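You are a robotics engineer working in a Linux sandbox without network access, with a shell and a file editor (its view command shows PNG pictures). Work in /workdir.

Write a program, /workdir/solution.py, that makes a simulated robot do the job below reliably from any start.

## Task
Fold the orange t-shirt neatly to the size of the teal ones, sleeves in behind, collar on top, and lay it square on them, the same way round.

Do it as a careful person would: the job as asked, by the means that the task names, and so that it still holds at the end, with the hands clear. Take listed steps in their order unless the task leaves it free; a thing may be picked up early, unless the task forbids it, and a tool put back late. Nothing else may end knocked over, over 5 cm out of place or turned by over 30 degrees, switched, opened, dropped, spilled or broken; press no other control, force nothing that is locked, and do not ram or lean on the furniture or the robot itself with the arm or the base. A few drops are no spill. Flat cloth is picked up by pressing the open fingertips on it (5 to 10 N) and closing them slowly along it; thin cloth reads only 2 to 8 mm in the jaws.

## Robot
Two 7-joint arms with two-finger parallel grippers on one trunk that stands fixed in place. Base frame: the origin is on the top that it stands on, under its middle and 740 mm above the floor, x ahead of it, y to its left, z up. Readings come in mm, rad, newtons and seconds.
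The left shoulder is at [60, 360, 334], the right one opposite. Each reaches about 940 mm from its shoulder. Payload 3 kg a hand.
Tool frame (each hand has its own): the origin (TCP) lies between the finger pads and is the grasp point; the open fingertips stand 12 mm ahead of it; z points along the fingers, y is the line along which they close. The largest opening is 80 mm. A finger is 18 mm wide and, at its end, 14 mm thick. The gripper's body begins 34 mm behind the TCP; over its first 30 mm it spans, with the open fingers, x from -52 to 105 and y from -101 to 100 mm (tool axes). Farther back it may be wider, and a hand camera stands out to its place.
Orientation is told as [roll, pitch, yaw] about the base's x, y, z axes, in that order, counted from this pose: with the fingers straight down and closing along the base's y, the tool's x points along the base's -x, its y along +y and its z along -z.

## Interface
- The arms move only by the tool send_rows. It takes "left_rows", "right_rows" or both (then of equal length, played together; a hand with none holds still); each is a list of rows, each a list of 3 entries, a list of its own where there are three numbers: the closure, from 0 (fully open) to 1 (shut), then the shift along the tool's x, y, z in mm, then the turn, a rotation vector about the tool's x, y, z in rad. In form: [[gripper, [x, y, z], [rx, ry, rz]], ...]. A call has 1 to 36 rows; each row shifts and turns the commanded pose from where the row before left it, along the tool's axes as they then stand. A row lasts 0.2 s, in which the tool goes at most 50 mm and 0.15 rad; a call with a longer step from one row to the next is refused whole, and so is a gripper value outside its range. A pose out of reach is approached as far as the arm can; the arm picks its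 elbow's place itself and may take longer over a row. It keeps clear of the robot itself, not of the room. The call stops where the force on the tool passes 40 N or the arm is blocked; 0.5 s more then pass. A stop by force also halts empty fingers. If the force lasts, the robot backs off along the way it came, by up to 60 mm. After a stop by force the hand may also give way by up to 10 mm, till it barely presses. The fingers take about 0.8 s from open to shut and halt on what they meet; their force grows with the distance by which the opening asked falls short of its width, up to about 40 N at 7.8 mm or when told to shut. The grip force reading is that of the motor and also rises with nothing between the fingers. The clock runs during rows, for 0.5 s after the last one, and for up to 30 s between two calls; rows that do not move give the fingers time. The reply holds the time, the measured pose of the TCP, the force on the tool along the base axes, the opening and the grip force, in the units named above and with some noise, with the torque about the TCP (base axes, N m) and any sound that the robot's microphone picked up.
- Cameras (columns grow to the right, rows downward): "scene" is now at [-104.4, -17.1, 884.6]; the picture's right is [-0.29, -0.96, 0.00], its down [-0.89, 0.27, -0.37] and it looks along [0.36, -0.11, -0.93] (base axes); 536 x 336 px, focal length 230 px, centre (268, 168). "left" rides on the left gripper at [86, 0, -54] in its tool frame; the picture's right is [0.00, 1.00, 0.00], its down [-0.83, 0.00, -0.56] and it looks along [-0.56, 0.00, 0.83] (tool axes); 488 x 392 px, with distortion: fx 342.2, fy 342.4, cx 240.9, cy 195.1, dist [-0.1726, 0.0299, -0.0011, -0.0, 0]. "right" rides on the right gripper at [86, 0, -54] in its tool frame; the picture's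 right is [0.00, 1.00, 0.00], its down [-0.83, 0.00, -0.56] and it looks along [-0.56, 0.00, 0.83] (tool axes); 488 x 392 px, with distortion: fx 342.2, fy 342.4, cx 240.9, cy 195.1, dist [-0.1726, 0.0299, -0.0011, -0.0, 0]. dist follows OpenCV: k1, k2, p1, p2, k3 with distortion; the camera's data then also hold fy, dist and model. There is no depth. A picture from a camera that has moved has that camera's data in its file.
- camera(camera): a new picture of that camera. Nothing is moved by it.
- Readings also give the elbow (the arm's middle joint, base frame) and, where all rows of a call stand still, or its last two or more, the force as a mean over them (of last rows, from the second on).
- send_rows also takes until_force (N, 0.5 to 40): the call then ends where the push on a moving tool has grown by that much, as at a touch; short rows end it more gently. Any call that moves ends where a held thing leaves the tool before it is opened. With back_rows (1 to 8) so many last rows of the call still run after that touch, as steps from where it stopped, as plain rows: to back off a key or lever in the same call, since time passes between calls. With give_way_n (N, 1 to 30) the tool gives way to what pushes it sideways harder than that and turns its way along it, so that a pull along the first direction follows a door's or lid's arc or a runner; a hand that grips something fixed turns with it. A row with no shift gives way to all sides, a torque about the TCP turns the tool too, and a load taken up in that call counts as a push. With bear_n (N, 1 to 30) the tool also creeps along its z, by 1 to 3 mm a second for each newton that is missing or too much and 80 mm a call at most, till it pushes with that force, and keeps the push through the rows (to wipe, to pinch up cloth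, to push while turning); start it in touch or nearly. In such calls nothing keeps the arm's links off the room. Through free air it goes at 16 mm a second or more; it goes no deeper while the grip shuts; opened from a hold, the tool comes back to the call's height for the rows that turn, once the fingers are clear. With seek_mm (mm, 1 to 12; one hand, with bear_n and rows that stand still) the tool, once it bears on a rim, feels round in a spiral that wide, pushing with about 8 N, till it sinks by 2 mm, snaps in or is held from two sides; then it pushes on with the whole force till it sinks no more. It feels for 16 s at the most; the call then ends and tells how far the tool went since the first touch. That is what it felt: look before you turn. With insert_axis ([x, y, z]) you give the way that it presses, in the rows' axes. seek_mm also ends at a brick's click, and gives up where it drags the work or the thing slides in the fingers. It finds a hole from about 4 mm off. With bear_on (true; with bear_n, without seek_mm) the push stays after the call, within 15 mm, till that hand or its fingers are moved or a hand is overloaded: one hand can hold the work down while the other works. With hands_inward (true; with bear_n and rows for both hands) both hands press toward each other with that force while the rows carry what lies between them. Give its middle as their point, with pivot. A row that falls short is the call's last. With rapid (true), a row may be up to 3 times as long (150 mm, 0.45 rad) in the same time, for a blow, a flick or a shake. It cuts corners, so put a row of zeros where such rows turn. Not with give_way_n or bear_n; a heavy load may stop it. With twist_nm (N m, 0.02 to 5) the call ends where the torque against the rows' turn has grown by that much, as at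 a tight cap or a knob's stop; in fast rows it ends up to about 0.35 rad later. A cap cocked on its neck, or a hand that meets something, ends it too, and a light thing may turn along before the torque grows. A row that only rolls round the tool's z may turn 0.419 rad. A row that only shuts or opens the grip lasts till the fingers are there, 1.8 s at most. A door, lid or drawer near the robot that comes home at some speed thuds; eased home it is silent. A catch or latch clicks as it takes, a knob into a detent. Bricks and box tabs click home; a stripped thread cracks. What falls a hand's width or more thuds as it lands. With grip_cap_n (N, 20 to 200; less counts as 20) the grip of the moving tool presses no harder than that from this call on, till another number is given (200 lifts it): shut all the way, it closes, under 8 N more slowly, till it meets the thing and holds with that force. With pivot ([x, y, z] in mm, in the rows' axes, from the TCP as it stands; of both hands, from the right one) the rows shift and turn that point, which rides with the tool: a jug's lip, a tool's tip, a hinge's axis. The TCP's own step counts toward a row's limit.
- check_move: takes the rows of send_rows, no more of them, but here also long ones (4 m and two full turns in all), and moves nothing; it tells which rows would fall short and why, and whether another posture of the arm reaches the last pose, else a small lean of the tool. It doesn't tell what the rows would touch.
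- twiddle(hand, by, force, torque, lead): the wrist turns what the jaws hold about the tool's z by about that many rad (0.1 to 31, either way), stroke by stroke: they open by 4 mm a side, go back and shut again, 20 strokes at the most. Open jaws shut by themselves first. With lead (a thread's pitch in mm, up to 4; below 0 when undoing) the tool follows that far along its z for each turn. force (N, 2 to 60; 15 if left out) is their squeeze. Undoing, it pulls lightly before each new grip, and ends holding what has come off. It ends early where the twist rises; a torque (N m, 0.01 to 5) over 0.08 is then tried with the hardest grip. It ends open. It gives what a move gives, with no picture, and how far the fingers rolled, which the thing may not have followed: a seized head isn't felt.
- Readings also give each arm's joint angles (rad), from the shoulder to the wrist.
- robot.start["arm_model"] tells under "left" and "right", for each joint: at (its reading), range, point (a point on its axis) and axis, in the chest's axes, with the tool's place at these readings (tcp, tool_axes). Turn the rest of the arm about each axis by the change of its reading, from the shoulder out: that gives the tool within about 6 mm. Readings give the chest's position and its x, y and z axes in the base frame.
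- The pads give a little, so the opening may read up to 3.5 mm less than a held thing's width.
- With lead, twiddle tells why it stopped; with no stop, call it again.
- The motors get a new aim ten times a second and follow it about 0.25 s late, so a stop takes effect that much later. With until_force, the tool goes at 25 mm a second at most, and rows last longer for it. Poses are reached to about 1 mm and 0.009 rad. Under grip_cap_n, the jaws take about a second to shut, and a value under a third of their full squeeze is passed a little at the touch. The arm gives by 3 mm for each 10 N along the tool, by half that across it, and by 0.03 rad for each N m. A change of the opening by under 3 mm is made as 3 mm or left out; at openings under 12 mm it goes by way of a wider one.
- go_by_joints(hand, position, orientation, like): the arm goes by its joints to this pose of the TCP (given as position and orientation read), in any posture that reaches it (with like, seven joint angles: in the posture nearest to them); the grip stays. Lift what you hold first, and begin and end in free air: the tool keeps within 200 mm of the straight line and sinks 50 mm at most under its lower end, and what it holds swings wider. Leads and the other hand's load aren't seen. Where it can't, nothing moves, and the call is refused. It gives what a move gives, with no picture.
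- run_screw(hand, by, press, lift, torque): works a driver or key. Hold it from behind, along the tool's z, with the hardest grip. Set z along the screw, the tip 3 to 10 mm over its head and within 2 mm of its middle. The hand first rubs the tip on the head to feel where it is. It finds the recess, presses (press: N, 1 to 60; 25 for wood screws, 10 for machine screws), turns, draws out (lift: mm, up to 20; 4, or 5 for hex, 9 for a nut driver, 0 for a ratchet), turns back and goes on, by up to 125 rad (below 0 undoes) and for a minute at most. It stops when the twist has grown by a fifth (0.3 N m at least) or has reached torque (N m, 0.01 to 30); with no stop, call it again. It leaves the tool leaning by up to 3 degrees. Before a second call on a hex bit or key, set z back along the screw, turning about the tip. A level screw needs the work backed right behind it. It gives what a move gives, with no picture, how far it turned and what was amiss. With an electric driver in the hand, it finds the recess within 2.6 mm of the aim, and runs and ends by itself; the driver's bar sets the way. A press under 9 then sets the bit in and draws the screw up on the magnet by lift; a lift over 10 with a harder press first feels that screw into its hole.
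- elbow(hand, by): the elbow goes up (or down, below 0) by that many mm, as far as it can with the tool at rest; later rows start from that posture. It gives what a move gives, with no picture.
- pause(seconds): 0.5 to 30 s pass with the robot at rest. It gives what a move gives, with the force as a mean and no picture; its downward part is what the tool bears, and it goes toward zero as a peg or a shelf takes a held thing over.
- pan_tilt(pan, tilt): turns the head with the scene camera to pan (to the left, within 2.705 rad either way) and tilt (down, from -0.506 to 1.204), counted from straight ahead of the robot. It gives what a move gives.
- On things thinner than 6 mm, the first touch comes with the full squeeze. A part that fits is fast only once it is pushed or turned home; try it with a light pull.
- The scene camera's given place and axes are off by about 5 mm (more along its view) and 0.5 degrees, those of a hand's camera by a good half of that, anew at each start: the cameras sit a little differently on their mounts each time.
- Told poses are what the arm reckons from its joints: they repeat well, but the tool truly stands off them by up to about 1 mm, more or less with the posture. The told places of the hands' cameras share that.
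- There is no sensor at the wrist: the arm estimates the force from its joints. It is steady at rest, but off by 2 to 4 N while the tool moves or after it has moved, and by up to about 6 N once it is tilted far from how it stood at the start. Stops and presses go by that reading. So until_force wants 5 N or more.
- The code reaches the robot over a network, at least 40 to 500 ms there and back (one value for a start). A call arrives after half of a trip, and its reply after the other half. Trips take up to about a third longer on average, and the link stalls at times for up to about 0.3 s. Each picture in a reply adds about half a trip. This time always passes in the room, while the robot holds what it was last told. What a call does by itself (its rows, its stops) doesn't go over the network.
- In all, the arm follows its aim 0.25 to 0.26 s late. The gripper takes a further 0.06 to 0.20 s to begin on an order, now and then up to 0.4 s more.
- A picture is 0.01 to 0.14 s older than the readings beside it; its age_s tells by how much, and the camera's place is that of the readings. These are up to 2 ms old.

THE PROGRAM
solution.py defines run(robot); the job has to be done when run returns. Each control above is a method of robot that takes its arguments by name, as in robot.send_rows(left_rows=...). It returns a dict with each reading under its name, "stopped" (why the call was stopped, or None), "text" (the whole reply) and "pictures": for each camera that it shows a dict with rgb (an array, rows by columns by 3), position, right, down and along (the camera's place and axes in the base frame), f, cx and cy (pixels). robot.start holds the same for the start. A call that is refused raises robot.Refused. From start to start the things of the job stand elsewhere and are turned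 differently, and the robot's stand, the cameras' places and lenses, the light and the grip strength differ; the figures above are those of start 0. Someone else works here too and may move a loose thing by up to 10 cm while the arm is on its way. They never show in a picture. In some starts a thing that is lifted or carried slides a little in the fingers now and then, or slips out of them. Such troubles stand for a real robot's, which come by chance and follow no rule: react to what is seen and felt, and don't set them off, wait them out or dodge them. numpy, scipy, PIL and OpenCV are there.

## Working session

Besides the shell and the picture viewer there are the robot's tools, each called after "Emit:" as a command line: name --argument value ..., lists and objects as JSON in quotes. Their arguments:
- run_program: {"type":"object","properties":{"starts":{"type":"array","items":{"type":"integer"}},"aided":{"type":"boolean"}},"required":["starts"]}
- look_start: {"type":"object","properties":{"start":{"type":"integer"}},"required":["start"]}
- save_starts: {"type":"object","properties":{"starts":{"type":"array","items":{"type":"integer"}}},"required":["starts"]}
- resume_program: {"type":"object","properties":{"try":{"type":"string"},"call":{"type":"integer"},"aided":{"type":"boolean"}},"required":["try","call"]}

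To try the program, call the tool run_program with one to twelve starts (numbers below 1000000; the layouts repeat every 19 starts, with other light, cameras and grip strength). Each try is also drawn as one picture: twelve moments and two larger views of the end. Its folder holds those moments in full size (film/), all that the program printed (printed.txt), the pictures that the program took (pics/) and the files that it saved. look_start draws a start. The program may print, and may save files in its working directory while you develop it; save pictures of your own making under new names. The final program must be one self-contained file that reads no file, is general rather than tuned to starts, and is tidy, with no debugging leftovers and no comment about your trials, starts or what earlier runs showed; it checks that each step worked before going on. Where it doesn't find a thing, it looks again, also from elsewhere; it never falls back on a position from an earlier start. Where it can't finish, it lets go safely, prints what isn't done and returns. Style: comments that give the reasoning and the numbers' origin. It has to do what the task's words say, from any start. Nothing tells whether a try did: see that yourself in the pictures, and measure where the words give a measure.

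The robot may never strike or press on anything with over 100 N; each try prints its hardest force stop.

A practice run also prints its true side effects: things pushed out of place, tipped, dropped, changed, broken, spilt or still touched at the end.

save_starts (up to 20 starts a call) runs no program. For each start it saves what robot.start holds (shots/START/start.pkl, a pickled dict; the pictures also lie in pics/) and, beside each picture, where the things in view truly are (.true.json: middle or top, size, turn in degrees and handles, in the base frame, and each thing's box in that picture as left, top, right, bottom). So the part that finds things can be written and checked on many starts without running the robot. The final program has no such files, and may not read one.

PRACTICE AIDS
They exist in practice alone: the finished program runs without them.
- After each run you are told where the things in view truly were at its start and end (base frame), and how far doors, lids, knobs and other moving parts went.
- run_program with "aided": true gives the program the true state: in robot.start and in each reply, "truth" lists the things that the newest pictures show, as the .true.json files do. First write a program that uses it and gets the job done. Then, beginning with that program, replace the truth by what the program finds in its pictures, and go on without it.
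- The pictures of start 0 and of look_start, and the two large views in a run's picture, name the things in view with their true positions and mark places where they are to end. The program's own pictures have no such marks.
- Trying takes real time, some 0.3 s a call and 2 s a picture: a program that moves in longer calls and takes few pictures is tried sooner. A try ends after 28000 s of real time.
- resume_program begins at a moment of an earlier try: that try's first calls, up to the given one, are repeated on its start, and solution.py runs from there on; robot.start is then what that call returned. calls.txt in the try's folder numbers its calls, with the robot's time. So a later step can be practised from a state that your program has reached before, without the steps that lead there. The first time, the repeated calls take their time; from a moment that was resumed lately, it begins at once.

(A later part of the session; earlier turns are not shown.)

View /tmp/m0.png

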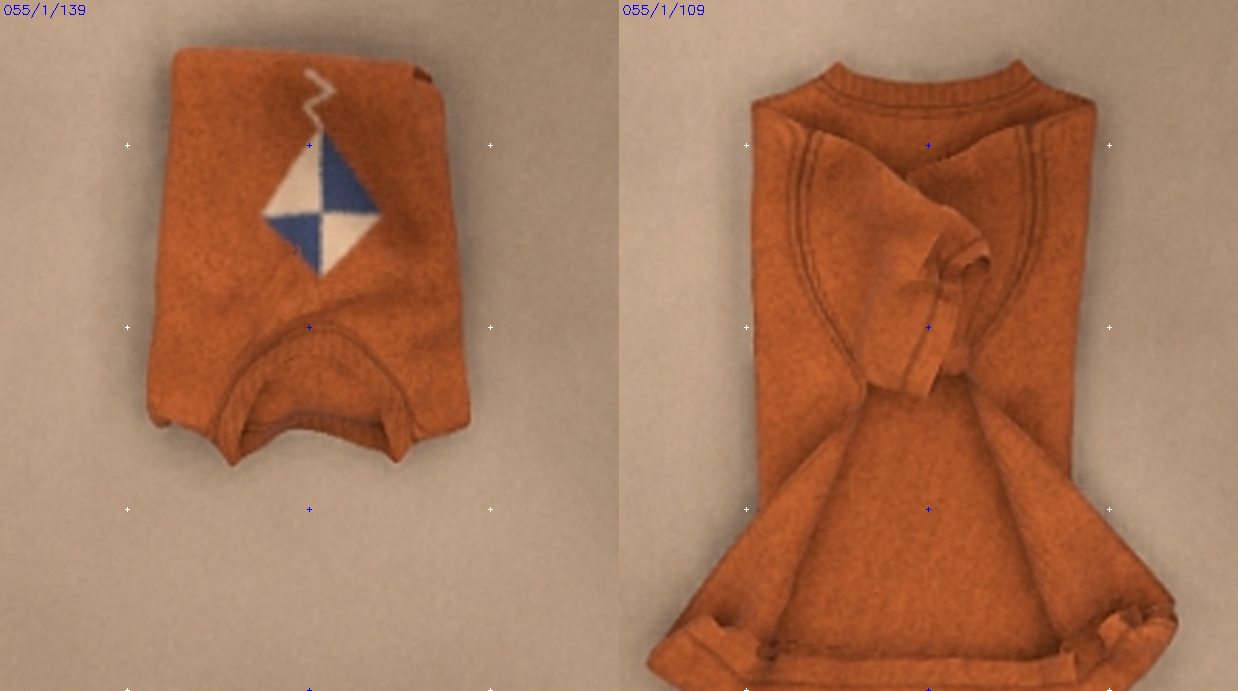

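```bash
cd /workdir/src; ls -la; wc -l *.py; cat mk.sh; cat a_base.py
```

```text
total 144
drwxr-xr-x  2 agent agent  4096 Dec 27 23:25 .
drwxr-xr-x 11 agent agent  4096 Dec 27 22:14 ..
-rw-r--r--  1 agent agent  3922 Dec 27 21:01 a_base.py
-rw-r--r--  1 agent agent 10064 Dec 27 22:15 b_see.py
-rw-r--r--  1 agent agent  9165 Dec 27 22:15 c_arms.py
-rw-r--r--  1 agent agent 47544 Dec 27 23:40 core.py
-rw-r--r--  1 agent agent 15308 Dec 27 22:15 d_spread.py
-rw-r--r--  1 agent agent  5283 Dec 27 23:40 e_fold.py
-rw-r--r--  1 agent agent  3802 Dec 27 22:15 f_place.py
-rw-r--r--  1 agent agent   121 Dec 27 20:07 mk.sh
-rw-r--r--  1 agent agent   524 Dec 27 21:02 t1.py
-rw-r--r--  1 agent agent   284 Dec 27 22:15 t2.py
-rw-r--r--  1 agent agent  1193 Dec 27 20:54 t3.py
-rw-r--r--  1 agent agent  1252 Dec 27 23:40 t4.py
-rw-r--r--  1 agent agent  1289 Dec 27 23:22 t5.py
-rw-r--r--  1 agent agent  1405 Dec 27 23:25 t6.py
-rw-r--r--  1 agent agent  1484 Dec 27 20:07 z_dev.py
   124 a_base.py
   220 b_see.py
   179 c_arms.py
  1013 core.py
   304 d_spread.py
   104 e_fold.py
    82 f_place.py
    11 t1.py
     8 t2.py
    22 t3.py
    21 t4.py
    24 t5.py
    27 t6.py
    26 z_dev.py
  2165 total
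cd /workdir/src; cat [a-y]_*.py > core.py; cat core.py z_dev.py $1 > ../solution.py; python -m py_compile ../solution.py
import cv2
import numpy as np
from scipy import ndimage
from scipy.spatial.transform import Rotation

# Lengths are in mm and angles in rad, in the base frame. A hand's place is
# that of its fingertips, which stand 12 mm ahead of the TCP.
SIDE = {"left": 1, "right": -1}
SHOULDER = {"left": np.array([60.0, 360.0]), "right": np.array([60.0, -360.0])}
TIP = 12.0
DOWN = np.diag([-1.0, 1.0, -1.0])  # tool axes with the fingers straight down
CAMERA_OUT = -np.pi / 2           # times SIDE: the yaw in the middle of the wrist's range


class Trouble(Exception):
    """A step did not give what the next one needs."""


class Missed(Trouble):
    """A pinch failed before anything was lifted, so the step can begin anew."""


# ---------------------------------------------------------------- geometry

def vec(*values):
    return np.array(values, float)


def norm(v):
    return float(np.linalg.norm(v))


def unit(v):
    return np.asarray(v, float) / max(norm(v), 1e-9)


def heading(v):
    return float(np.arctan2(v[1], v[0]))


def way(angle):
    return vec(np.cos(angle), np.sin(angle))


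def left_of(v):
    return vec(-v[1], v[0])


def wrap(angle):
    return (angle + np.pi) % (2 * np.pi) - np.pi


def other(hand):
    return "right" if hand == "left" else "left"


def tool_axes(roll=0.0, pitch=0.0, yaw=0.0):
    return Rotation.from_euler("xyz", [roll, pitch, yaw]).as_matrix() @ DOWN


def lean(toward, angle):
    """The turn that tips the wrist over the fingertips toward a direction."""
    return Rotation.from_rotvec(angle * vec(*left_of(toward), 0)).as_matrix()


def posture(hand, tip, axes):
    """Joint angles with the elbow up, for a wrist that leans in the arm's plane.

    From the arm model: the last joints lie 219 mm behind the fingertips and
    88 mm aside; upper arm and forearm span 326.6 and 392.8 mm, and their
    offsets at the elbow add 0.255 and 0.467 rad.
    """
    wrist = vec(*tip) - 219 * axes[:, 2] - [*SHOULDER[hand], 334]
    swing = heading(wrist)
    tilt = np.arctan2(-axes[:2, 2] @ way(swing), -axes[2, 2])
    out, up = norm(wrist[:2]) - 88 * np.cos(tilt), wrist[2] + 88 * np.sin(tilt)
    upper, fore, span = 326.6, 392.8, np.hypot(out, up)

    def corner(a, b, opposite):
        return np.arccos(np.clip((a * a + b * b - opposite ** 2) / (2 * a * b), -1, 1))

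    q4 = np.pi + 0.467 - corner(upper, fore, span)
    q2 = np.pi / 2 - np.arctan2(up, out) - corner(upper, span, fore) - 0.255
    yaw = heading(-(lean(way(swing), -tilt) @ axes)[:, 0])
    q7 = wrap(SIDE[hand] * (yaw - swing) + np.pi / 4) - np.pi / 4
    return [float(q) for q in (-SIDE[hand] * swing, q2, 0, q4, 0, np.pi - q2 - q4 + tilt, q7)]


def eased(hand, tip, axes, toward=None, least=0.0):
    """Lean the wrist away from the shoulder till the elbow (stop: 3.04) has room."""
    if toward is None:
        toward = unit(vec(*tip[:2]) - SHOULDER[hand])
    for angle in np.arange(least, 0.8, 0.03):
        leaning = lean(toward, angle) @ axes
        if posture(hand, tip, leaning)[3] < 2.92:
            break
    return leaning


def nearest_x(y):
    """The least x for a low hand at this y, leaning by 0.6 rad.

    The wrist, then 124 mm beyond the fingertips, has to stay 290 mm from the
    shoulder; nearer than 115 mm the gripper's body would meet the head's mast.
    """
    return max(115.0, 60 + np.sqrt(max(290 ** 2 - (360 - abs(y)) ** 2, 0)) - 124)


def trail(height, length):
    """How far behind the hands the end of a dragged cloth lies.

    The hanging part is a catenary, held taut by the friction (0.3) of the part
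    that lies.
    """
    lying = np.linspace(1, length, 400)
    a = 0.3 * lying
    i = np.argmin(abs(lying + np.sqrt(height ** 2 + 2 * a * height) - length))
    return lying[i] + a[i] * np.arccosh(1 + height / a[i])


def height_for(distance, length):
    return min(range(40, int(length), 5), key=lambda z: abs(trail(z, length) - distance))
```

```bash
cd /workdir/src; cat b_see.py
```

```text
# ------------------------------------------------------------------ seeing

CELL = 2.0                   # mm a cell in the views from above
CORNER = vec(-240.0, -800.0)  # base x, y of cell 0, 0; rows run along x
CELLS = (500, 830)


def project(picture, points):
    """Pixels of base-frame points; far outside the picture where it can't see them."""
    rays = points - np.asarray(picture["position"])
    depth = rays @ np.asarray(picture["along"])
    x, y = (rays @ np.asarray(picture[k]) / np.maximum(depth, 1e-3) for k in ("right", "down"))
    r2 = np.minimum(x * x + y * y, 99)
    if "dist" in picture:
        k1, k2, p1, p2, k3 = picture["dist"]
        k = 1 + r2 * (k1 + r2 * (k2 + r2 * k3))
        x, y = (x * k + 2 * p1 * x * y + p2 * (r2 + 2 * x * x),
                y * k + 2 * p2 * x * y + p1 * (r2 + 2 * y * y))
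    pixels = np.stack([picture["cx"] + picture["f"] * x,
                       picture["cy"] + picture.get("fy", picture["f"]) * y], -1)
    pixels[(depth < 1) | (r2 > (1.3 if "dist" in picture else 9))] = -1e4
    return pixels.astype(np.float32)


def sample(picture, places, height):
    """Colours of a 2-D array of x, y places at a height; black where unseen."""
    points = np.concatenate([places, np.full(places.shape[:-1] + (1,), float(height))], -1)
    pixels = project(picture, points)
    return cv2.remap(picture["rgb"], pixels[..., 0], pixels[..., 1], cv2.INTER_LINEAR).astype(np.float32)


def disc(radius):
    size = 2 * int(round(radius / CELL)) + 1
    return cv2.getStructuringElement(cv2.MORPH_ELLIPSE, (size, size))


def morph(mask, operation, radius):
    return cv2.morphologyEx(mask.astype(np.uint8), operation, disc(radius)) > 0


def places_of(mask):
    return CORNER + CELL * np.argwhere(mask)


def at(grid, places):
    cells = np.rint((np.asarray(places) - CORNER) / CELL).astype(int)
    cells = np.clip(cells, 0, np.array(CELLS) - 1)
    return grid[cells[..., 0], cells[..., 1]]


PLACES = CORNER + CELL * np.moveaxis(np.indices(CELLS), 0, -1)


class Patch:
    """The largest piece of a mask, with its holes (a print, a shadow) filled."""

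    def __init__(self, mask):
        labels, count = ndimage.label(morph(morph(mask, cv2.MORPH_OPEN, 2), cv2.MORPH_CLOSE, 3))
        self.area = 0.0
        self.mask = np.zeros(CELLS, bool)
        if not count:
            return
        self.mask = ndimage.binary_fill_holes(labels == 1 + np.argmax(np.bincount(labels.ravel())[1:]))
        self.points = places_of(self.mask)
        self.area = len(self.points) * CELL ** 2
        self.middle = self.points.mean(0)
        rings, _ = cv2.findContours(self.mask.astype(np.uint8), cv2.RETR_EXTERNAL, cv2.CHAIN_APPROX_NONE)
        ring = CORNER + CELL * max(rings, key=len)[:, 0, ::-1]
        if np.sum(ring[:, 0] * np.roll(ring[:, 1], -1) - ring[:, 1] * np.roll(ring[:, 0], -1)) < 0:
            ring = ring[::-1]
        ring = ndimage.gaussian_filter1d(ring, 1.0, axis=0, mode="wrap")
        ring = np.vstack([ring, ring[:1]])
        run = np.r_[0, np.cumsum(np.linalg.norm(np.diff(ring, axis=0), axis=1))]
        even = np.arange(0, run[-1], CELL)
        self.outline = np.stack([np.interp(even, run, c) for c in ring.T], -1)  # anticlockwise

    def extreme(self, direction):
        return self.outline[np.argmax(self.outline @ direction)]

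    def inward(self, place, radius=45):
        """From a place on the outline toward the cloth around it."""
        near = self.points[np.linalg.norm(self.points - place, axis=1) < radius]
        return unit(near.mean(0) - place)

    def corners(self, least=0.8):
        """Indices into the outline where it turns outward sharply, over 24 mm each way."""
        before = self.outline - np.roll(self.outline, 12, 0)
        after = np.roll(self.outline, -12, 0) - self.outline
        bend = wrap(np.arctan2(after[:, 1], after[:, 0]) - np.arctan2(before[:, 1], before[:, 0]))
        peak = ndimage.maximum_filter1d(bend, 21, mode="wrap")
        return np.flatnonzero((bend == peak) & (bend > least))


class Box:
    """The rectangle round a folded shirt; `top` points to its collar end.

    It is set by the way that most of the outline runs. Without a guess for
    `top`, that is the short side with the notch and the sloping shoulders.
    """

    def __init__(self, patch, guess=None):
        along = np.roll(patch.outline, -5, 0) - np.roll(patch.outline, 5, 0)
        runs = np.exp(4j * np.arctan2(along[:, 1], along[:, 0]))
        mean = runs.mean()
        for _ in range(3):
            mean = runs[abs(np.angle(runs / mean)) < 1.0].mean()
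        sides = [way(np.angle(mean) / 4 + k * np.pi / 2) for k in range(4)]

        def notched(top):
            reach = patch.points @ top
            return np.ptp(reach) - np.count_nonzero(reach > reach.max() - 20) / 10

        self.top = max(sides, key=notched if guess is None else lambda top: top @ guess)
        self.side = -left_of(self.top)
        ends = np.percentile(patch.points @ self.top, [0.2, 99.8])
        flanks = np.percentile(patch.points @ self.side, [0.5, 99.5])
        self.length, self.width = np.ptp(ends) + CELL, np.ptp(flanks) + CELL
        self.middle = ends.mean() * self.top + flanks.mean() * self.side
        self.fill = patch.area / (self.length * self.width)

    def corners(self):
        return np.array([self.middle + i * self.length / 2 * self.top + j * self.width / 2 * self.side
                         for i, j in ((1, 1), (1, -1), (-1, -1), (-1, 1))])

    def outside(self, place):
        """How far a place lies outside the rectangle (below 0: inside)."""
        offset = np.asarray(place) - self.middle
        return np.maximum(abs(offset @ self.top) - self.length / 2, abs(offset @ self.side) - self.width / 2)


class View:
    """A picture laid flat at one height and sorted by colour.

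    Ratios of the channels hardly change with the light. In logs of red to green
    and green to blue, the table has about 0.15, 0.1, the floor 0.3, 0.2, the
    orange cloth 0.65, 0.6 and the teal cloth -0.4, 0.
    """

    def __init__(self, picture, height=3.0):
        self.picture = picture
        self.rgb = sample(picture, PLACES, height)
        self.seen = morph(self.rgb.max(-1) > 0, cv2.MORPH_ERODE, 4)
        red, green, blue = np.moveaxis(np.log(cv2.GaussianBlur(self.rgb, (0, 0), 0.6) + 4), -1, 0)
        self.warmth = red - blue
        self.light = green
        self.orange = self.seen & (red - green > 0.42) & (self.warmth > 0.8)
        self.teal = self.seen & (red - green < -0.14) & (green - blue > -0.15)
        self.blue = self.seen & (self.warmth < -0.15) & (green - blue < -0.15)

    def kite(self, cloth):
        """The print on the chest: its place, and the way to the hem if all of it shows.

        Two of its four panes are blue, about 900 mm2 together. The line from the
        small pane to the large one runs 0.6 rad clockwise of the tail.
        """
        hull = np.zeros(CELLS, np.uint8)
        cv2.fillConvexPoly(hull, cv2.convexHull(np.argwhere(cloth.mask)[:, ::-1].astype(np.int32)), 1)
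        blue = places_of(morph(self.blue & (hull > 0), cv2.MORPH_OPEN, 2))
        if len(blue) < 25:
            return None, None
        offsets = blue - blue.mean(0)
        line = np.linalg.svd(offsets, full_matrices=False)[2][0]
        line *= -np.sign(np.mean((offsets @ line) ** 3))
        return blue.mean(0), way(heading(line) + 0.6) if len(blue) > 180 else None

    def far_edge(self):
        """Where the table ends ahead, and whether it ends in free air.

        The robot stands square to the table, so the edge is a step that most of
        a row shows: to the warmer floor, or else to the shade at a wall's foot.
        """
        x = PLACES[:, 0, 0]
        plain = (self.seen & ~morph(self.orange | self.teal, cv2.MORPH_DILATE, 8)
                 & (abs(PLACES[..., 1]) < 330) & (PLACES[..., 0] > 230))
        both = plain[:-6] & plain[6:]
        rows = np.flatnonzero(both.sum(1) > 80)

        def step(grid):
            return np.array([np.median((grid[r + 6] - grid[r])[both[r]]) for r in rows])

        warmer, darker = step(self.warmth), -step(self.light)
        free = warmer.max() > 0.1
        rise = warmer if free else darker
        strong = np.flatnonzero(rise > 0.6 * rise.max())
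        return float(np.mean(x[rows[strong[strong < strong[0] + 8]] + 3])), bool(free)


def stitching(view, cloth):
    """How plainly a line of stitches runs 9 to 24 mm inside each point of the outline.

    Cuffs and the hem have one, folds do not. The darkness of the line against
    its two sides is averaged over 44 mm of the outline.
    """
    along = np.roll(cloth.outline, -5, 0) - np.roll(cloth.outline, 5, 0)
    along /= np.linalg.norm(along, axis=1, keepdims=True) + 1e-9
    depths = np.arange(5.0, 29.0)
    inside = cloth.outline[:, None] + depths[None, :, None] * (along @ [[0, 1], [-1, 0]])[:, None]
    red = np.log(sample(view.picture, inside, 3)[..., 0] + 4)
    line = np.minimum(red[:, :-8], red[:, 8:]) - red[:, 4:-4]
    line = ndimage.maximum_filter1d(np.clip(line, -0.1, 0.12), 3, axis=1)
    return ndimage.uniform_filter1d(line, 22, axis=0, mode="wrap").max(1)


def collar(cloth, near_y):
    """The middle between the collar's peaks on a flat shirt, its turn, and the misfit.

    The profile is the flat shirt's: peaks 52 mm from the middle, the neck 17 mm
    and the shoulder seams, 125 mm out, 40 mm below them.
    """
    far = np.where(cloth.mask, PLACES[..., 0], -999).max(0)
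    across = np.arange(-76.0, 77.0, CELL)
    profile = -np.interp(abs(across), [0, 20, 38, 51, 62, 125], [18, 16, 10, 0, 12, 40])
    fits = []
    for y in np.arange(near_y - 70, near_y + 71, CELL):
        seen = np.interp(y + across, PLACES[0, :, 1], far) - profile
        for slope in np.arange(-0.3, 0.31, 0.03):
            x = np.median(seen - slope * across)
            fits.append((np.minimum(abs(seen - slope * across - x), 25).mean(), x, y, slope))
    misfit, x, y, slope = min(fits)
    return vec(x, y), -np.arctan(slope), misfit
```

```bash
cd /workdir/src; cat c_arms.py
```

```text
# ------------------------------------------------------------------ moving

class Arms:
    """Turns waypoints into rows and keeps track of what the hands were told."""

    def __init__(self, robot):
        self.robot = robot
        self.last = robot.start
        self.aim = {hand: self.pose(hand) for hand in SIDE}
        self.told = {hand: self.gap(hand) if self.gap(hand) > 20 else 0.0 for hand in SIDE}
        self.trim = {}  # how far a camera is off its told place, along its right and down

    def pose(self, hand):
        axes = tool_axes(*self.last[hand + "_orientation"])
        return vec(*self.last[hand + "_position"]) + TIP * axes[:, 2], axes

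    def gap(self, hand):
        return self.last[hand + "_finger_gap"]

    def holds(self, hand):
        """Shut on nothing the jaws read 0; on one fold of this cloth, over 1 mm."""
        return self.told[hand] == 0 and 0.6 < self.gap(hand) < 20

    def picture(self, camera):
        picture = dict(self.robot.camera(camera=camera)["pictures"][camera])
        shift = self.trim.get(camera, vec(0, 0)) @ [picture["right"], picture["down"]]
        picture["position"] = picture["position"] + shift
        return picture

    def _steps(self, ways, pace):
        """Cut waypoints (tip, axes, opening, least rows; None keeps) into rows."""
        now = {hand: (*self.aim[hand], self.told[hand]) for hand in ways}
        steps = {hand: [] for hand in ways}
        for points in zip(*ways.values()):
            count, legs = 1, {}
            for hand, point in zip(ways, points):
                *goal, least = (list(point) + [None] * 3)[:4]
                tip, axes, opening = (old if new is None else new for old, new in zip(now[hand], goal))
                tip = vec(*tip)
                turn = Rotation.from_matrix(now[hand][1].T @ axes).as_rotvec()
                count = max(count, least or 1, norm(tip - now[hand][0]) / pace, norm(turn) / 0.14)
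                legs[hand] = (now[hand], tip, turn, opening)
                now[hand] = (tip, axes, opening)
            count = int(np.ceil(count))
            for hand, ((tip0, axes0, opening0), tip, turn, opening) in legs.items():
                for part in np.arange(1, count + 1) / count:
                    steps[hand].append((tip0 + (tip - tip0) * part,
                                        axes0 @ Rotation.from_rotvec(turn * part).as_matrix(),
                                        opening0 + (opening - opening0) * part))
        return steps

    def _rows(self, hand, steps):
        tip0, axes0 = self.aim[hand]
        rows = []
        for tip, axes, opening in steps:
            shift = tip - TIP * axes[:, 2] - (tip0 - TIP * axes0[:, 2])
            rows.append([float(np.clip(1 - opening / 80, 0, 1)), (axes0.T @ shift).tolist(),
                         Rotation.from_matrix(axes0.T @ axes).as_rotvec().tolist()])
            tip0, axes0 = tip, axes
        return rows

    def can(self, ways):
        steps = self._steps(ways, 1e4)
        reply = self.robot.check_move(**{hand + "_rows": self._rows(hand, s[:36]) for hand, s in steps.items()})
        return "every row is in reach" in reply["text"]

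    def move(self, ways, pace=44, slack=12):
        """Follow the waypoints of one hand or both, at `pace` mm a row."""
        steps = self._steps(ways, pace)
        while any(steps.values()):
            part = {hand: s[:36] for hand, s in steps.items()}
            steps = {hand: s[36:] for hand, s in steps.items()}
            self.last = self.robot.send_rows(**{hand + "_rows": self._rows(hand, s) for hand, s in part.items()})
            miss = max(norm(self.pose(hand)[0] - s[-1][0]) for hand, s in part.items())
            for hand, s in part.items():
                self.aim[hand], self.told[hand] = s[-1][:2], s[-1][2]
            if self.last["stopped"] or miss > slack:
                for hand in part:
                    self.aim[hand] = self.pose(hand)
                raise Trouble(self.last["stopped"] or "a hand fell short of its goal")

    def carry(self, ways, pace=36):
        self.move(ways, pace, slack=25)
        if not all(self.holds(hand) for hand in ways):
            raise Trouble("the cloth slipped out of the fingers")

    def jump(self, hand, tip, axes):
        """Go through free air by the joints, into the elbow-up posture."""
        tip = vec(*tip)
        try:
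            self.last = self.robot.go_by_joints(
                hand=hand, position=(tip - TIP * axes[:, 2]).tolist(),
                orientation=Rotation.from_matrix(axes @ DOWN).as_euler("xyz").tolist(),
                like=posture(hand, tip, axes))
        except self.robot.Refused:
            return False
        there = norm(self.pose(hand)[0] - tip) < 10
        self.aim[hand] = (tip, axes) if there else self.pose(hand)
        return there

    def park(self, hand):
        """Out to the hand's own side, clear of the other arm and of its camera's view."""
        tip = vec(440, SIDE[hand] * 480, 320)
        if norm(self.pose(hand)[0] - tip) > 20:
            self.jump(hand, tip, tool_axes(yaw=-SIDE[hand] * 0.5))

    def grips(self, hand, place, across, yaw):
        """Tool axes that close level along a direction at a place, nearest to a yaw first."""
        found = []
        for turned in (heading(across) - np.pi / 2, heading(across) + np.pi / 2):
            toward = left_of(across) * np.sign(left_of(across) @ (place - SHOULDER[hand]))
            axes = eased(hand, (*place, 40), tool_axes(yaw=turned), toward)
            joints = posture(hand, (*place, 0), axes)
            # The camera stands out 105 mm, 66 mm behind the fingertips: it has to
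            # clear the table and the head's mast.
            camera = vec(*place, 0) + 105 * axes[:, 0] - 66 * axes[:, 2]
            if joints[3] < 3.0 and camera[2] > 22 and axes[2, 2] < -0.8 and -3.0 < joints[6] < 1.7:
                found.append((abs(wrap(turned - yaw)) + 9 * (norm(camera[:2]) < 110), axes))
        return [axes for _, axes in sorted(found, key=lambda pair: pair[0])]

    def hover(self, hand, place, across, yaw=None, turns=(0, 0.35, -0.35, 0.7, -0.7, 1.1, -1.1, 1.57)):
        """Bring a hand over a place, closing along a direction or as near to it as it can."""
        yaw = SIDE[hand] * CAMERA_OUT if yaw is None else yaw
        for turn in turns:
            for axes in self.grips(hand, place, way(heading(across) + turn), yaw):
                if self.jump(hand, (*place, 130), axes) and self.can({hand: [((*place, 0),)]}):
                    return
        raise Trouble("the %s hand can't reach the cloth there" % hand)

    def yielding(self, ways):
        """A move in touch with the cloth, where a stop by force does no harm."""
        try:
            self.move(ways)
        except Trouble:
            pass

    def press(self, places, opening, floor=0.0):
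        """From above: set the open fingertips on the cloth with 5 to 10 N.

        The arm gives 3 mm for 10 N, so a goal level with the table presses about
        right; where the force has not risen the hand goes a little deeper.
        """
        level = {hand: floor + 1 + 9 * abs(self.aim[hand][1][2, 0]) + opening / 2 * abs(self.aim[hand][1][2, 1])
                 for hand in places}
        self.move({hand: [((*p, level[hand] + 50), None, opening), ((*p, level[hand] + 14),)]
                   for hand, p in places.items()})
        free = {hand: self.last[hand + "_ft_force"][2] for hand in places}
        self.yielding({hand: [((*p, level[hand]), None, None, 3), (None,)] for hand, p in places.items()})
        for _ in range(2):
            light = {hand: self.last[hand + "_ft_force"][2] - free[hand] < 3 for hand in places}
            if any(light.values()) and not self.last["stopped"]:
                self.yielding({hand: [(self.aim[hand][0] - [0, 0, 2 * light[hand]],), (None,)] for hand in places})

    def shut(self, hands):
        for _ in range(3):  # a stop by force halts the fingers, so they are told again
            self.yielding({hand: [(None, None, 0.0)] for hand in hands})
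            if max(self.gap(hand) for hand in hands) < 16:
                break
        if not all(self.holds(hand) for hand in hands):
            raise Missed("a pinch came up empty")

    def pinch(self, places, opening, floor=0.0):
        self.press(places, opening, floor)
        self.shut(places)

    def scoop(self, hand, place, inward, opening, floor=0.0):
        """Pinch an edge with the inner finger standing still, so that it pins the cloth."""
        self.press({hand: place}, opening, floor)
        self.yielding({hand: [(self.aim[hand][0] + [*((opening / 2 - 6) * inward), -1], None, 12.0, 5),
                              (None, None, 0.0)]})
        if self.last["stopped"] or not self.holds(hand):
            self.shut([hand])

    def let_go(self, hands, opening=44.0):
        """Open, and rise clear of the cloth, a little toward each hand's own side."""
        self.yielding({hand: [(None, None, opening)] for hand in hands})
        self.move({hand: [(self.aim[hand][0] + [10, SIDE[hand] * 20, 90], None, opening)] for hand in hands}, slack=40)
```

```bash
cd /workdir/src; cat d_spread.py
```

```text
# ------------------------------------------------------------- the table

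# The flat shirt, as its pictures measure it: from the collar to the hem, across
# the body, and between the places where two hands pinch its cuffs.
LENGTH, WIDTH, CUFF_SPAN = 450.0, 320.0, 430.0
PILE_TOP = 42.0  # two shirts of 21 mm
AHEAD = vec(1, 0)


class Table:
    """What is known of the place of work, and the ways to look at it."""

    def __init__(self, arms):
        self.arms = arms
        self.edge, self.free_edge = 480.0, False
        self.pile = None
        self.lane = 0.0  # y of the line along which the shirt is laid out

    def view_from(self, hand, x, y, z, height=3.0):
        """Look straight down from a hand; a pitch of 0.59 undoes its camera's slant."""
        arms = self.arms
        if not arms.holds(other(hand)):
            arms.park(other(hand))
        # The camera then stands 105 mm short of the fingertips, toward the shoulder.
        swing = heading(vec(x, y) - SHOULDER[hand])
        yaw = swing if SIDE[hand] * swing > 0 else 0.0
        out = max(norm(vec(x, y) + 105 * way(yaw) - SHOULDER[hand]), 340)
        tip = vec(*(SHOULDER[hand] + out * unit(vec(x, y) + 105 * way(yaw) - SHOULDER[hand])), z)
        if norm(arms.pose(hand)[0] - tip) > 30:
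            arms.jump(hand, tip, tool_axes(pitch=0.59, yaw=yaw))
        return View(arms.picture(hand), height)

    def cloth_in(self, view):
        return Patch(view.orange & (PLACES[..., 0] > -120) & (PLACES[..., 0] < self.edge + 40))

    def look(self, hand, y=None, height=3.0):
        """A view of the whole lane, and the shirt in it."""
        view = self.view_from(hand, max(self.edge - 175, 215), self.lane if y is None else y, 440, height)
        cloth = self.cloth_in(view)
        if cloth.area < 8000:
            raise Trouble("the shirt is not where it was laid")
        return view, cloth

    def trim_camera(self, view):
        """Look again from the same place, turned by a quarter: a camera that is off shows the heap elsewhere."""
        arms, first = self.arms, view.picture
        yaw = heading(first["down"]) + np.pi / 2
        tip = vec(*(first["position"][:2] + 105 * way(yaw)), arms.aim["right"][0][2])
        if not arms.jump("right", tip, tool_axes(pitch=0.59, yaw=yaw)):
            return view
        view, second = View(arms.picture("right")), view
        axes = [np.array([v.picture["right"][:2], v.picture["down"][:2]]).T for v in (view, second)]
        error = np.linalg.solve(axes[0] - axes[1], self.cloth_in(view).middle - self.cloth_in(second).middle)
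        log('trim', error)
        if norm(error) > 10:  # no mount is that far off: the heap has been moved
            return view
        arms.trim["right"] = -error
        return View(arms.picture("right"))

    def floor(self, place):
        return PILE_TOP if self.pile.outside(place) < 0 else 0.0

    def find_shirt(self):
        """Search the table, then look from right above, where a heap's height doesn't shift its outline."""
        for hand, y in (("right", 0), ("right", -250), ("left", 300), ("left", 560)):
            cloth = self.cloth_in(self.view_from(hand, 270, y, 440))
            if cloth.area > 8000:
                hand = "right" if cloth.middle[1] < 230 else "left"
                view = self.view_from(hand, max(cloth.middle[0], 195), cloth.middle[1], 380 + 60 * (cloth.area > 45000))
                if hand == "right" and hand not in self.arms.trim:
                    view = self.trim_camera(view)
                return view, self.cloth_in(view)
        raise Trouble("the orange shirt is nowhere to be seen")

    def find_pile(self):
        """Search from where it was last seen, until a view from above shows all of it."""
        tries = [vec(300, 430), vec(180, 600), vec(280, 100), vec(250, -200), vec(300, -430)]
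        if self.pile:
            tries.insert(0, self.pile.middle)
        for place in tries:
            for _ in range(2):
                view = self.view_from("left" if place[1] > 60 else "right", *place, 400, PILE_TOP - 10)
                teal = Patch(view.teal)
                if teal.area < 4000:
                    break
                whole = view.seen[morph(teal.mask, cv2.MORPH_DILATE, 6)].all()
                if whole and teal.area > 27000 and norm(teal.middle - place) < 130:
                    self.pile = Box(teal)
                    return
                place = teal.middle
        raise Trouble("the teal shirts are nowhere to be seen")

    def clear_of_pile(self, distance):
        """The y nearest to the robot's middle that keeps this distance from the pile."""
        side = np.sign(self.pile.middle[1])
        return float(side * np.clip((side * self.pile.corners()[:, 1]).min() - distance, -110, 0))

    def survey(self):
        """Find the pile, the table's far edge, and a lane with room for the sleeves."""
        self.arms.robot.pan_tilt(pan=0.0, tilt=1.15)
        self.find_pile()
        self.lane = self.clear_of_pile(262)
        view = self.view_from("right", 290, self.lane, 440, 0)
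        self.edge, self.free_edge = View(self.arms.picture("scene"), 0).far_edge()
        closer, free = view.far_edge()  # the head's camera errs by up to 25 mm
        self.edge = closer if free and abs(closer - self.edge) < 45 else self.edge - 20
        if not self.free_edge:
            self.edge -= 100  # the gripper's body has to stay off the wall

    def check_unmoved(self, hand, cloth, place):
        """The hovering hand has to see the cloth around a place as it was seen before."""
        view = View(self.arms.picture(hand))
        near = view.seen & (np.linalg.norm(PLACES - place, axis=-1) < 50) & (view.light > np.log(45))
        near &= ~morph(cloth.mask, cv2.MORPH_GRADIENT, 10)
        if near.sum() > 100 and np.mean(view.orange[near] != cloth.mask[near]) > 0.3:
            raise Missed("the shirt has been moved")


def again(arms, step, *values):
    """Do a step that begins with a look; after a missed pinch, let go and do it anew."""
    for _ in range(2):
        try:
            return step(*values)
        except Missed:
            arms.let_go([hand for hand in SIDE if arms.aim[hand][0][2] < 100])
    return step(*values)


def side_by_side(arms, points, middle, roll=0.0):
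    """Waypoints (x, half span, z, least lean) for two hands that close along x.

    Their cameras point outward; `roll` parts the wrists over a narrow span.
    """
    ways = {hand: [] for hand in SIDE}
    last = {hand: arms.aim[hand][0] for hand in SIDE}
    for x, half, z, *least in points:
        goal = {hand: vec(x, middle + side * half, z) for hand, side in SIDE.items()}
        count = int(np.ceil(max(max(norm(goal[h] - last[h]) for h in SIDE), 1) / 108))
        for hand, side in SIDE.items():
            upright = lean(vec(0, side), roll) @ tool_axes(yaw=side * CAMERA_OUT)
            for part in np.arange(1, count + 1) / count:
                tip = last[hand] + (goal[hand] - last[hand]) * part
                ways[hand].append((tip, eased(hand, tip, upright, AHEAD, *least)))
        last = goal
    return ways


# ------------------------------------------------- from a heap to a flat shirt

class Spreading:
    """Cuff, other cuff, hem: each hold shows the corners for the next one."""

    def __init__(self, arms, table):
        self.arms, self.table = arms, table

    def run(self):
        self.take_cuffs()
        self.lay_by_cuffs()
        self.lay_by_hem(again(self.arms, self.take_hem))

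    def take(self, hand, cloth, place, across, opening):
        self.arms.hover(hand, place, across)
        self.table.check_unmoved(hand, cloth, place)
        self.arms.pinch({hand: place}, opening, self.table.floor(place))

    def take_corner(self, cloth, corner):
        """Pinch across the last 22 mm of a corner, so that no other layer comes along.

        A fingertip that stands on a thick fold would pass over the thin corner,
        so the hand is turned till both stand as far from the cloth as they can.
        """
        inward = cloth.inward(corner, 30)
        place, room = corner + 13 * inward, ndimage.distance_transform_edt(~cloth.mask)
        room -= ndimage.distance_transform_edt(cloth.mask)

        def clearance(across):
            return min(at(room, place + u * across + v * left_of(across)) for u in (-36, -24, 24, 36) for v in (-9, 9))

        ways = [way(heading(inward) + np.pi / 2 + turn) for turn in (0, 0.1, -0.1, 0.2, -0.2, 0.3, -0.3, 0.4, -0.4)]
        self.take("right", cloth, place, max(ways, key=clearance), 42)

    def take_loose_corner(self):
        """The corner of a heap that is most likely a cuff's or the hem's: far out and stitched."""
        view, cloth = self.table.find_shirt()
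        corners = cloth.corners()
        if not len(corners):
            corners = np.arange(len(cloth.outline))
        stitched = ndimage.maximum_filter1d(stitching(view, cloth), 29, mode="wrap")[corners]
        score = np.linalg.norm(cloth.outline[corners] - cloth.middle, axis=1) + 250 * np.minimum(stitched, 0.05)
        self.take_corner(cloth, cloth.outline[corners[np.argmax(score)]])

    def draw_out(self, twist):
        """Hang the shirt from the right hand and drag it out along the table into a wedge."""
        arms, table = self.arms, self.table
        x, lane = min(table.edge - 140, 330), max(table.lane, -70)
        start, end = vec(x, lane + 120, 500), vec(340, lane - 300, 60)
        top = vec(max(x, 300), lane + 70, 570)  # from a cuff to the far hem corner is 535 mm
        points = [(tip, eased("right", tip, tool_axes(yaw=np.pi / 2 + twist)))
                  for tip in (top, start, (start + end) / 2, end)]
        arms.carry({"right": [(arms.aim["right"][0] + [0, 0, 110],), points[0], (None, None, None, 3)] + points[1:]}, 42)
        return end[:2]

    def take_cuffs(self):
        """Get the cuffs so that the shirt's front will face away from the robot.

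        Dragged by a cuff, the shirt lies open with the print about 240 mm from
        the hand, and the other cuff as far beyond it on the collar's side. If that
        side is the near one, the left hand takes that cuff; if not, the right hand
        changes to it. Any other hold leads to a cuff by way of the farthest corners.
        """
        arms, twist = self.arms, 0.0
        again(arms, self.take_loose_corner)
        for _ in range(8):
            held = self.draw_out(twist)
            view, cloth = self.table.look("left", held[1] + 340)
            kite, tail = view.kite(cloth)
            corner = cloth.outline[np.argmax(np.linalg.norm(cloth.outline - held, axis=1))]
            by_cuff = tail is not None and abs(tail[0]) > 0.75 and 195 < norm(kite - held) < 300
            if by_cuff:
                corner = cloth.extreme(vec(-0.8 * np.sign(tail[0]), 1))
                by_cuff = norm(corner - kite) > (195 if twist else 222)  # or the sleeve has rolled under
            log('wedge', kite, tail, corner, by_cuff, twist)
            if by_cuff and tail[0] > 0:
                inward = cloth.inward(corner)
                try:
                    return self.take("left", cloth, corner + 17 * inward, inward, 36)
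                except Missed:
                    arms.let_go(["left"])
                    arms.park("left")
                    continue
            arms.park("left")
            if not by_cuff and not twist:
                # Turn the print to the top, or toward the wedge's middle, and drag again.
                twist = -2.6 if kite is None else 0.7 * np.sign(kite[0] - cloth.middle[0])
                continue
            twist = 0.0
            arms.let_go(["right"])
            try:
                self.take_corner(cloth, corner)
            except Missed:
                arms.let_go(["right"])
                again(arms, self.take_loose_corner)
        raise Trouble("no second sleeve shows")

    def inward_path(self, half, length, goal):
        """Waypoints that drag a hanging cloth in till its end lies at x = goal.

        Over a free edge the end is first dipped and drawn up over it, so that it
        trails; short of a wall it is set down where it hangs.
        """
        table = self.table
        near = max(nearest_x(abs(table.lane) + half) + 30, 185)
        taut = (near, half, height_for(goal - near, length))
        if not table.free_edge:
            return [(goal, half, length - 10), (goal - 60, half, height_for(60, length) - 10), taut]
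        low = max(taut[2], length - 170)
        return [(table.edge + 60, half, length - 100), (table.edge - 40, half, low - 30), taut]

    def lay_by_cuffs(self):
        """Stretch the shirt between its cuffs and lay it down with its hem flat near the far edge."""
        arms, table = self.arms, self.table
        half, out = CUFF_SPAN / 2, table.edge + (60 if table.free_edge else -30)
        arms.carry(side_by_side(arms, [(min(out, 400), half - 25, 330), (out - 40, half, 430), (out, half, 400)],
                                table.lane), 42)
        path = self.inward_path(half, 365, table.edge - 30)  # the hem hangs up to 365 mm under the cuffs
        x = nearest_x(abs(table.lane) + 100) + 20
        arms.carry(side_by_side(arms, path + [(x + 35, 130, path[-1][2] * 0.7), (x, 100, 50)], table.lane))
        arms.let_go(SIDE)

    def take_hem(self):
        arms, table = self.arms, self.table
        _, cloth = table.look("right")
        corners = {hand: cloth.extreme(unit((1.3, side))) for hand, side in SIDE.items()}
        hem = corners["left"] - corners["right"]
        line = np.linspace(corners["right"], corners["left"], 30)
        stray = np.linalg.norm(line[:, None] - cloth.outline[None], axis=-1).min(1).max()
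        if abs(norm(hem) - WIDTH) > 75 or stray > 35 or abs(hem[0]) > 110:
            raise Trouble("the hem does not lie open")
        inward = {hand: cloth.inward(corner) for hand, corner in corners.items()}
        places = {hand: corners[hand] + 19 * inward[hand] for hand in SIDE}
        for hand in ("right", "left"):
            arms.hover(hand, places[hand], inward[hand])
        table.check_unmoved("left", cloth, places["left"])
        arms.pinch(places, 36)
        return min(norm(places["left"] - places["right"]) / 2 + 4, WIDTH / 2 - 12)

    def lay_by_hem(self, half):
        """Hang the shirt from its hem and lay it on its front, collar and sleeves flat and far.

        The table is shorter than the shirt, so the hem's end is let down in loose
        folds near the robot; the last hang will shake these out.
        """
        arms, table = self.arms, self.table
        out, goal, length = table.edge + (60 if table.free_edge else -20), table.edge - 20, LENGTH - 25
        x = min(out, 430)
        arms.carry(side_by_side(arms, [(x, half, 120), (x, half, 510), (out, half, 500)], table.lane), 42)
        path = self.inward_path(half, length, goal)
        if table.free_edge:  # drawn low and far over the edge, the sleeves open out
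            path[:2] = [(out, half, 200), (out - 90, half, 70), (max(out - 200, 270), half, 70)]
        x = nearest_x(abs(table.lane) + 120) + 10
        arms.carry(side_by_side(arms, path + [(x, 120, height_for(goal - x, length)), (x, 120, 55)], table.lane))
        arms.let_go(SIDE, 36.0)
```

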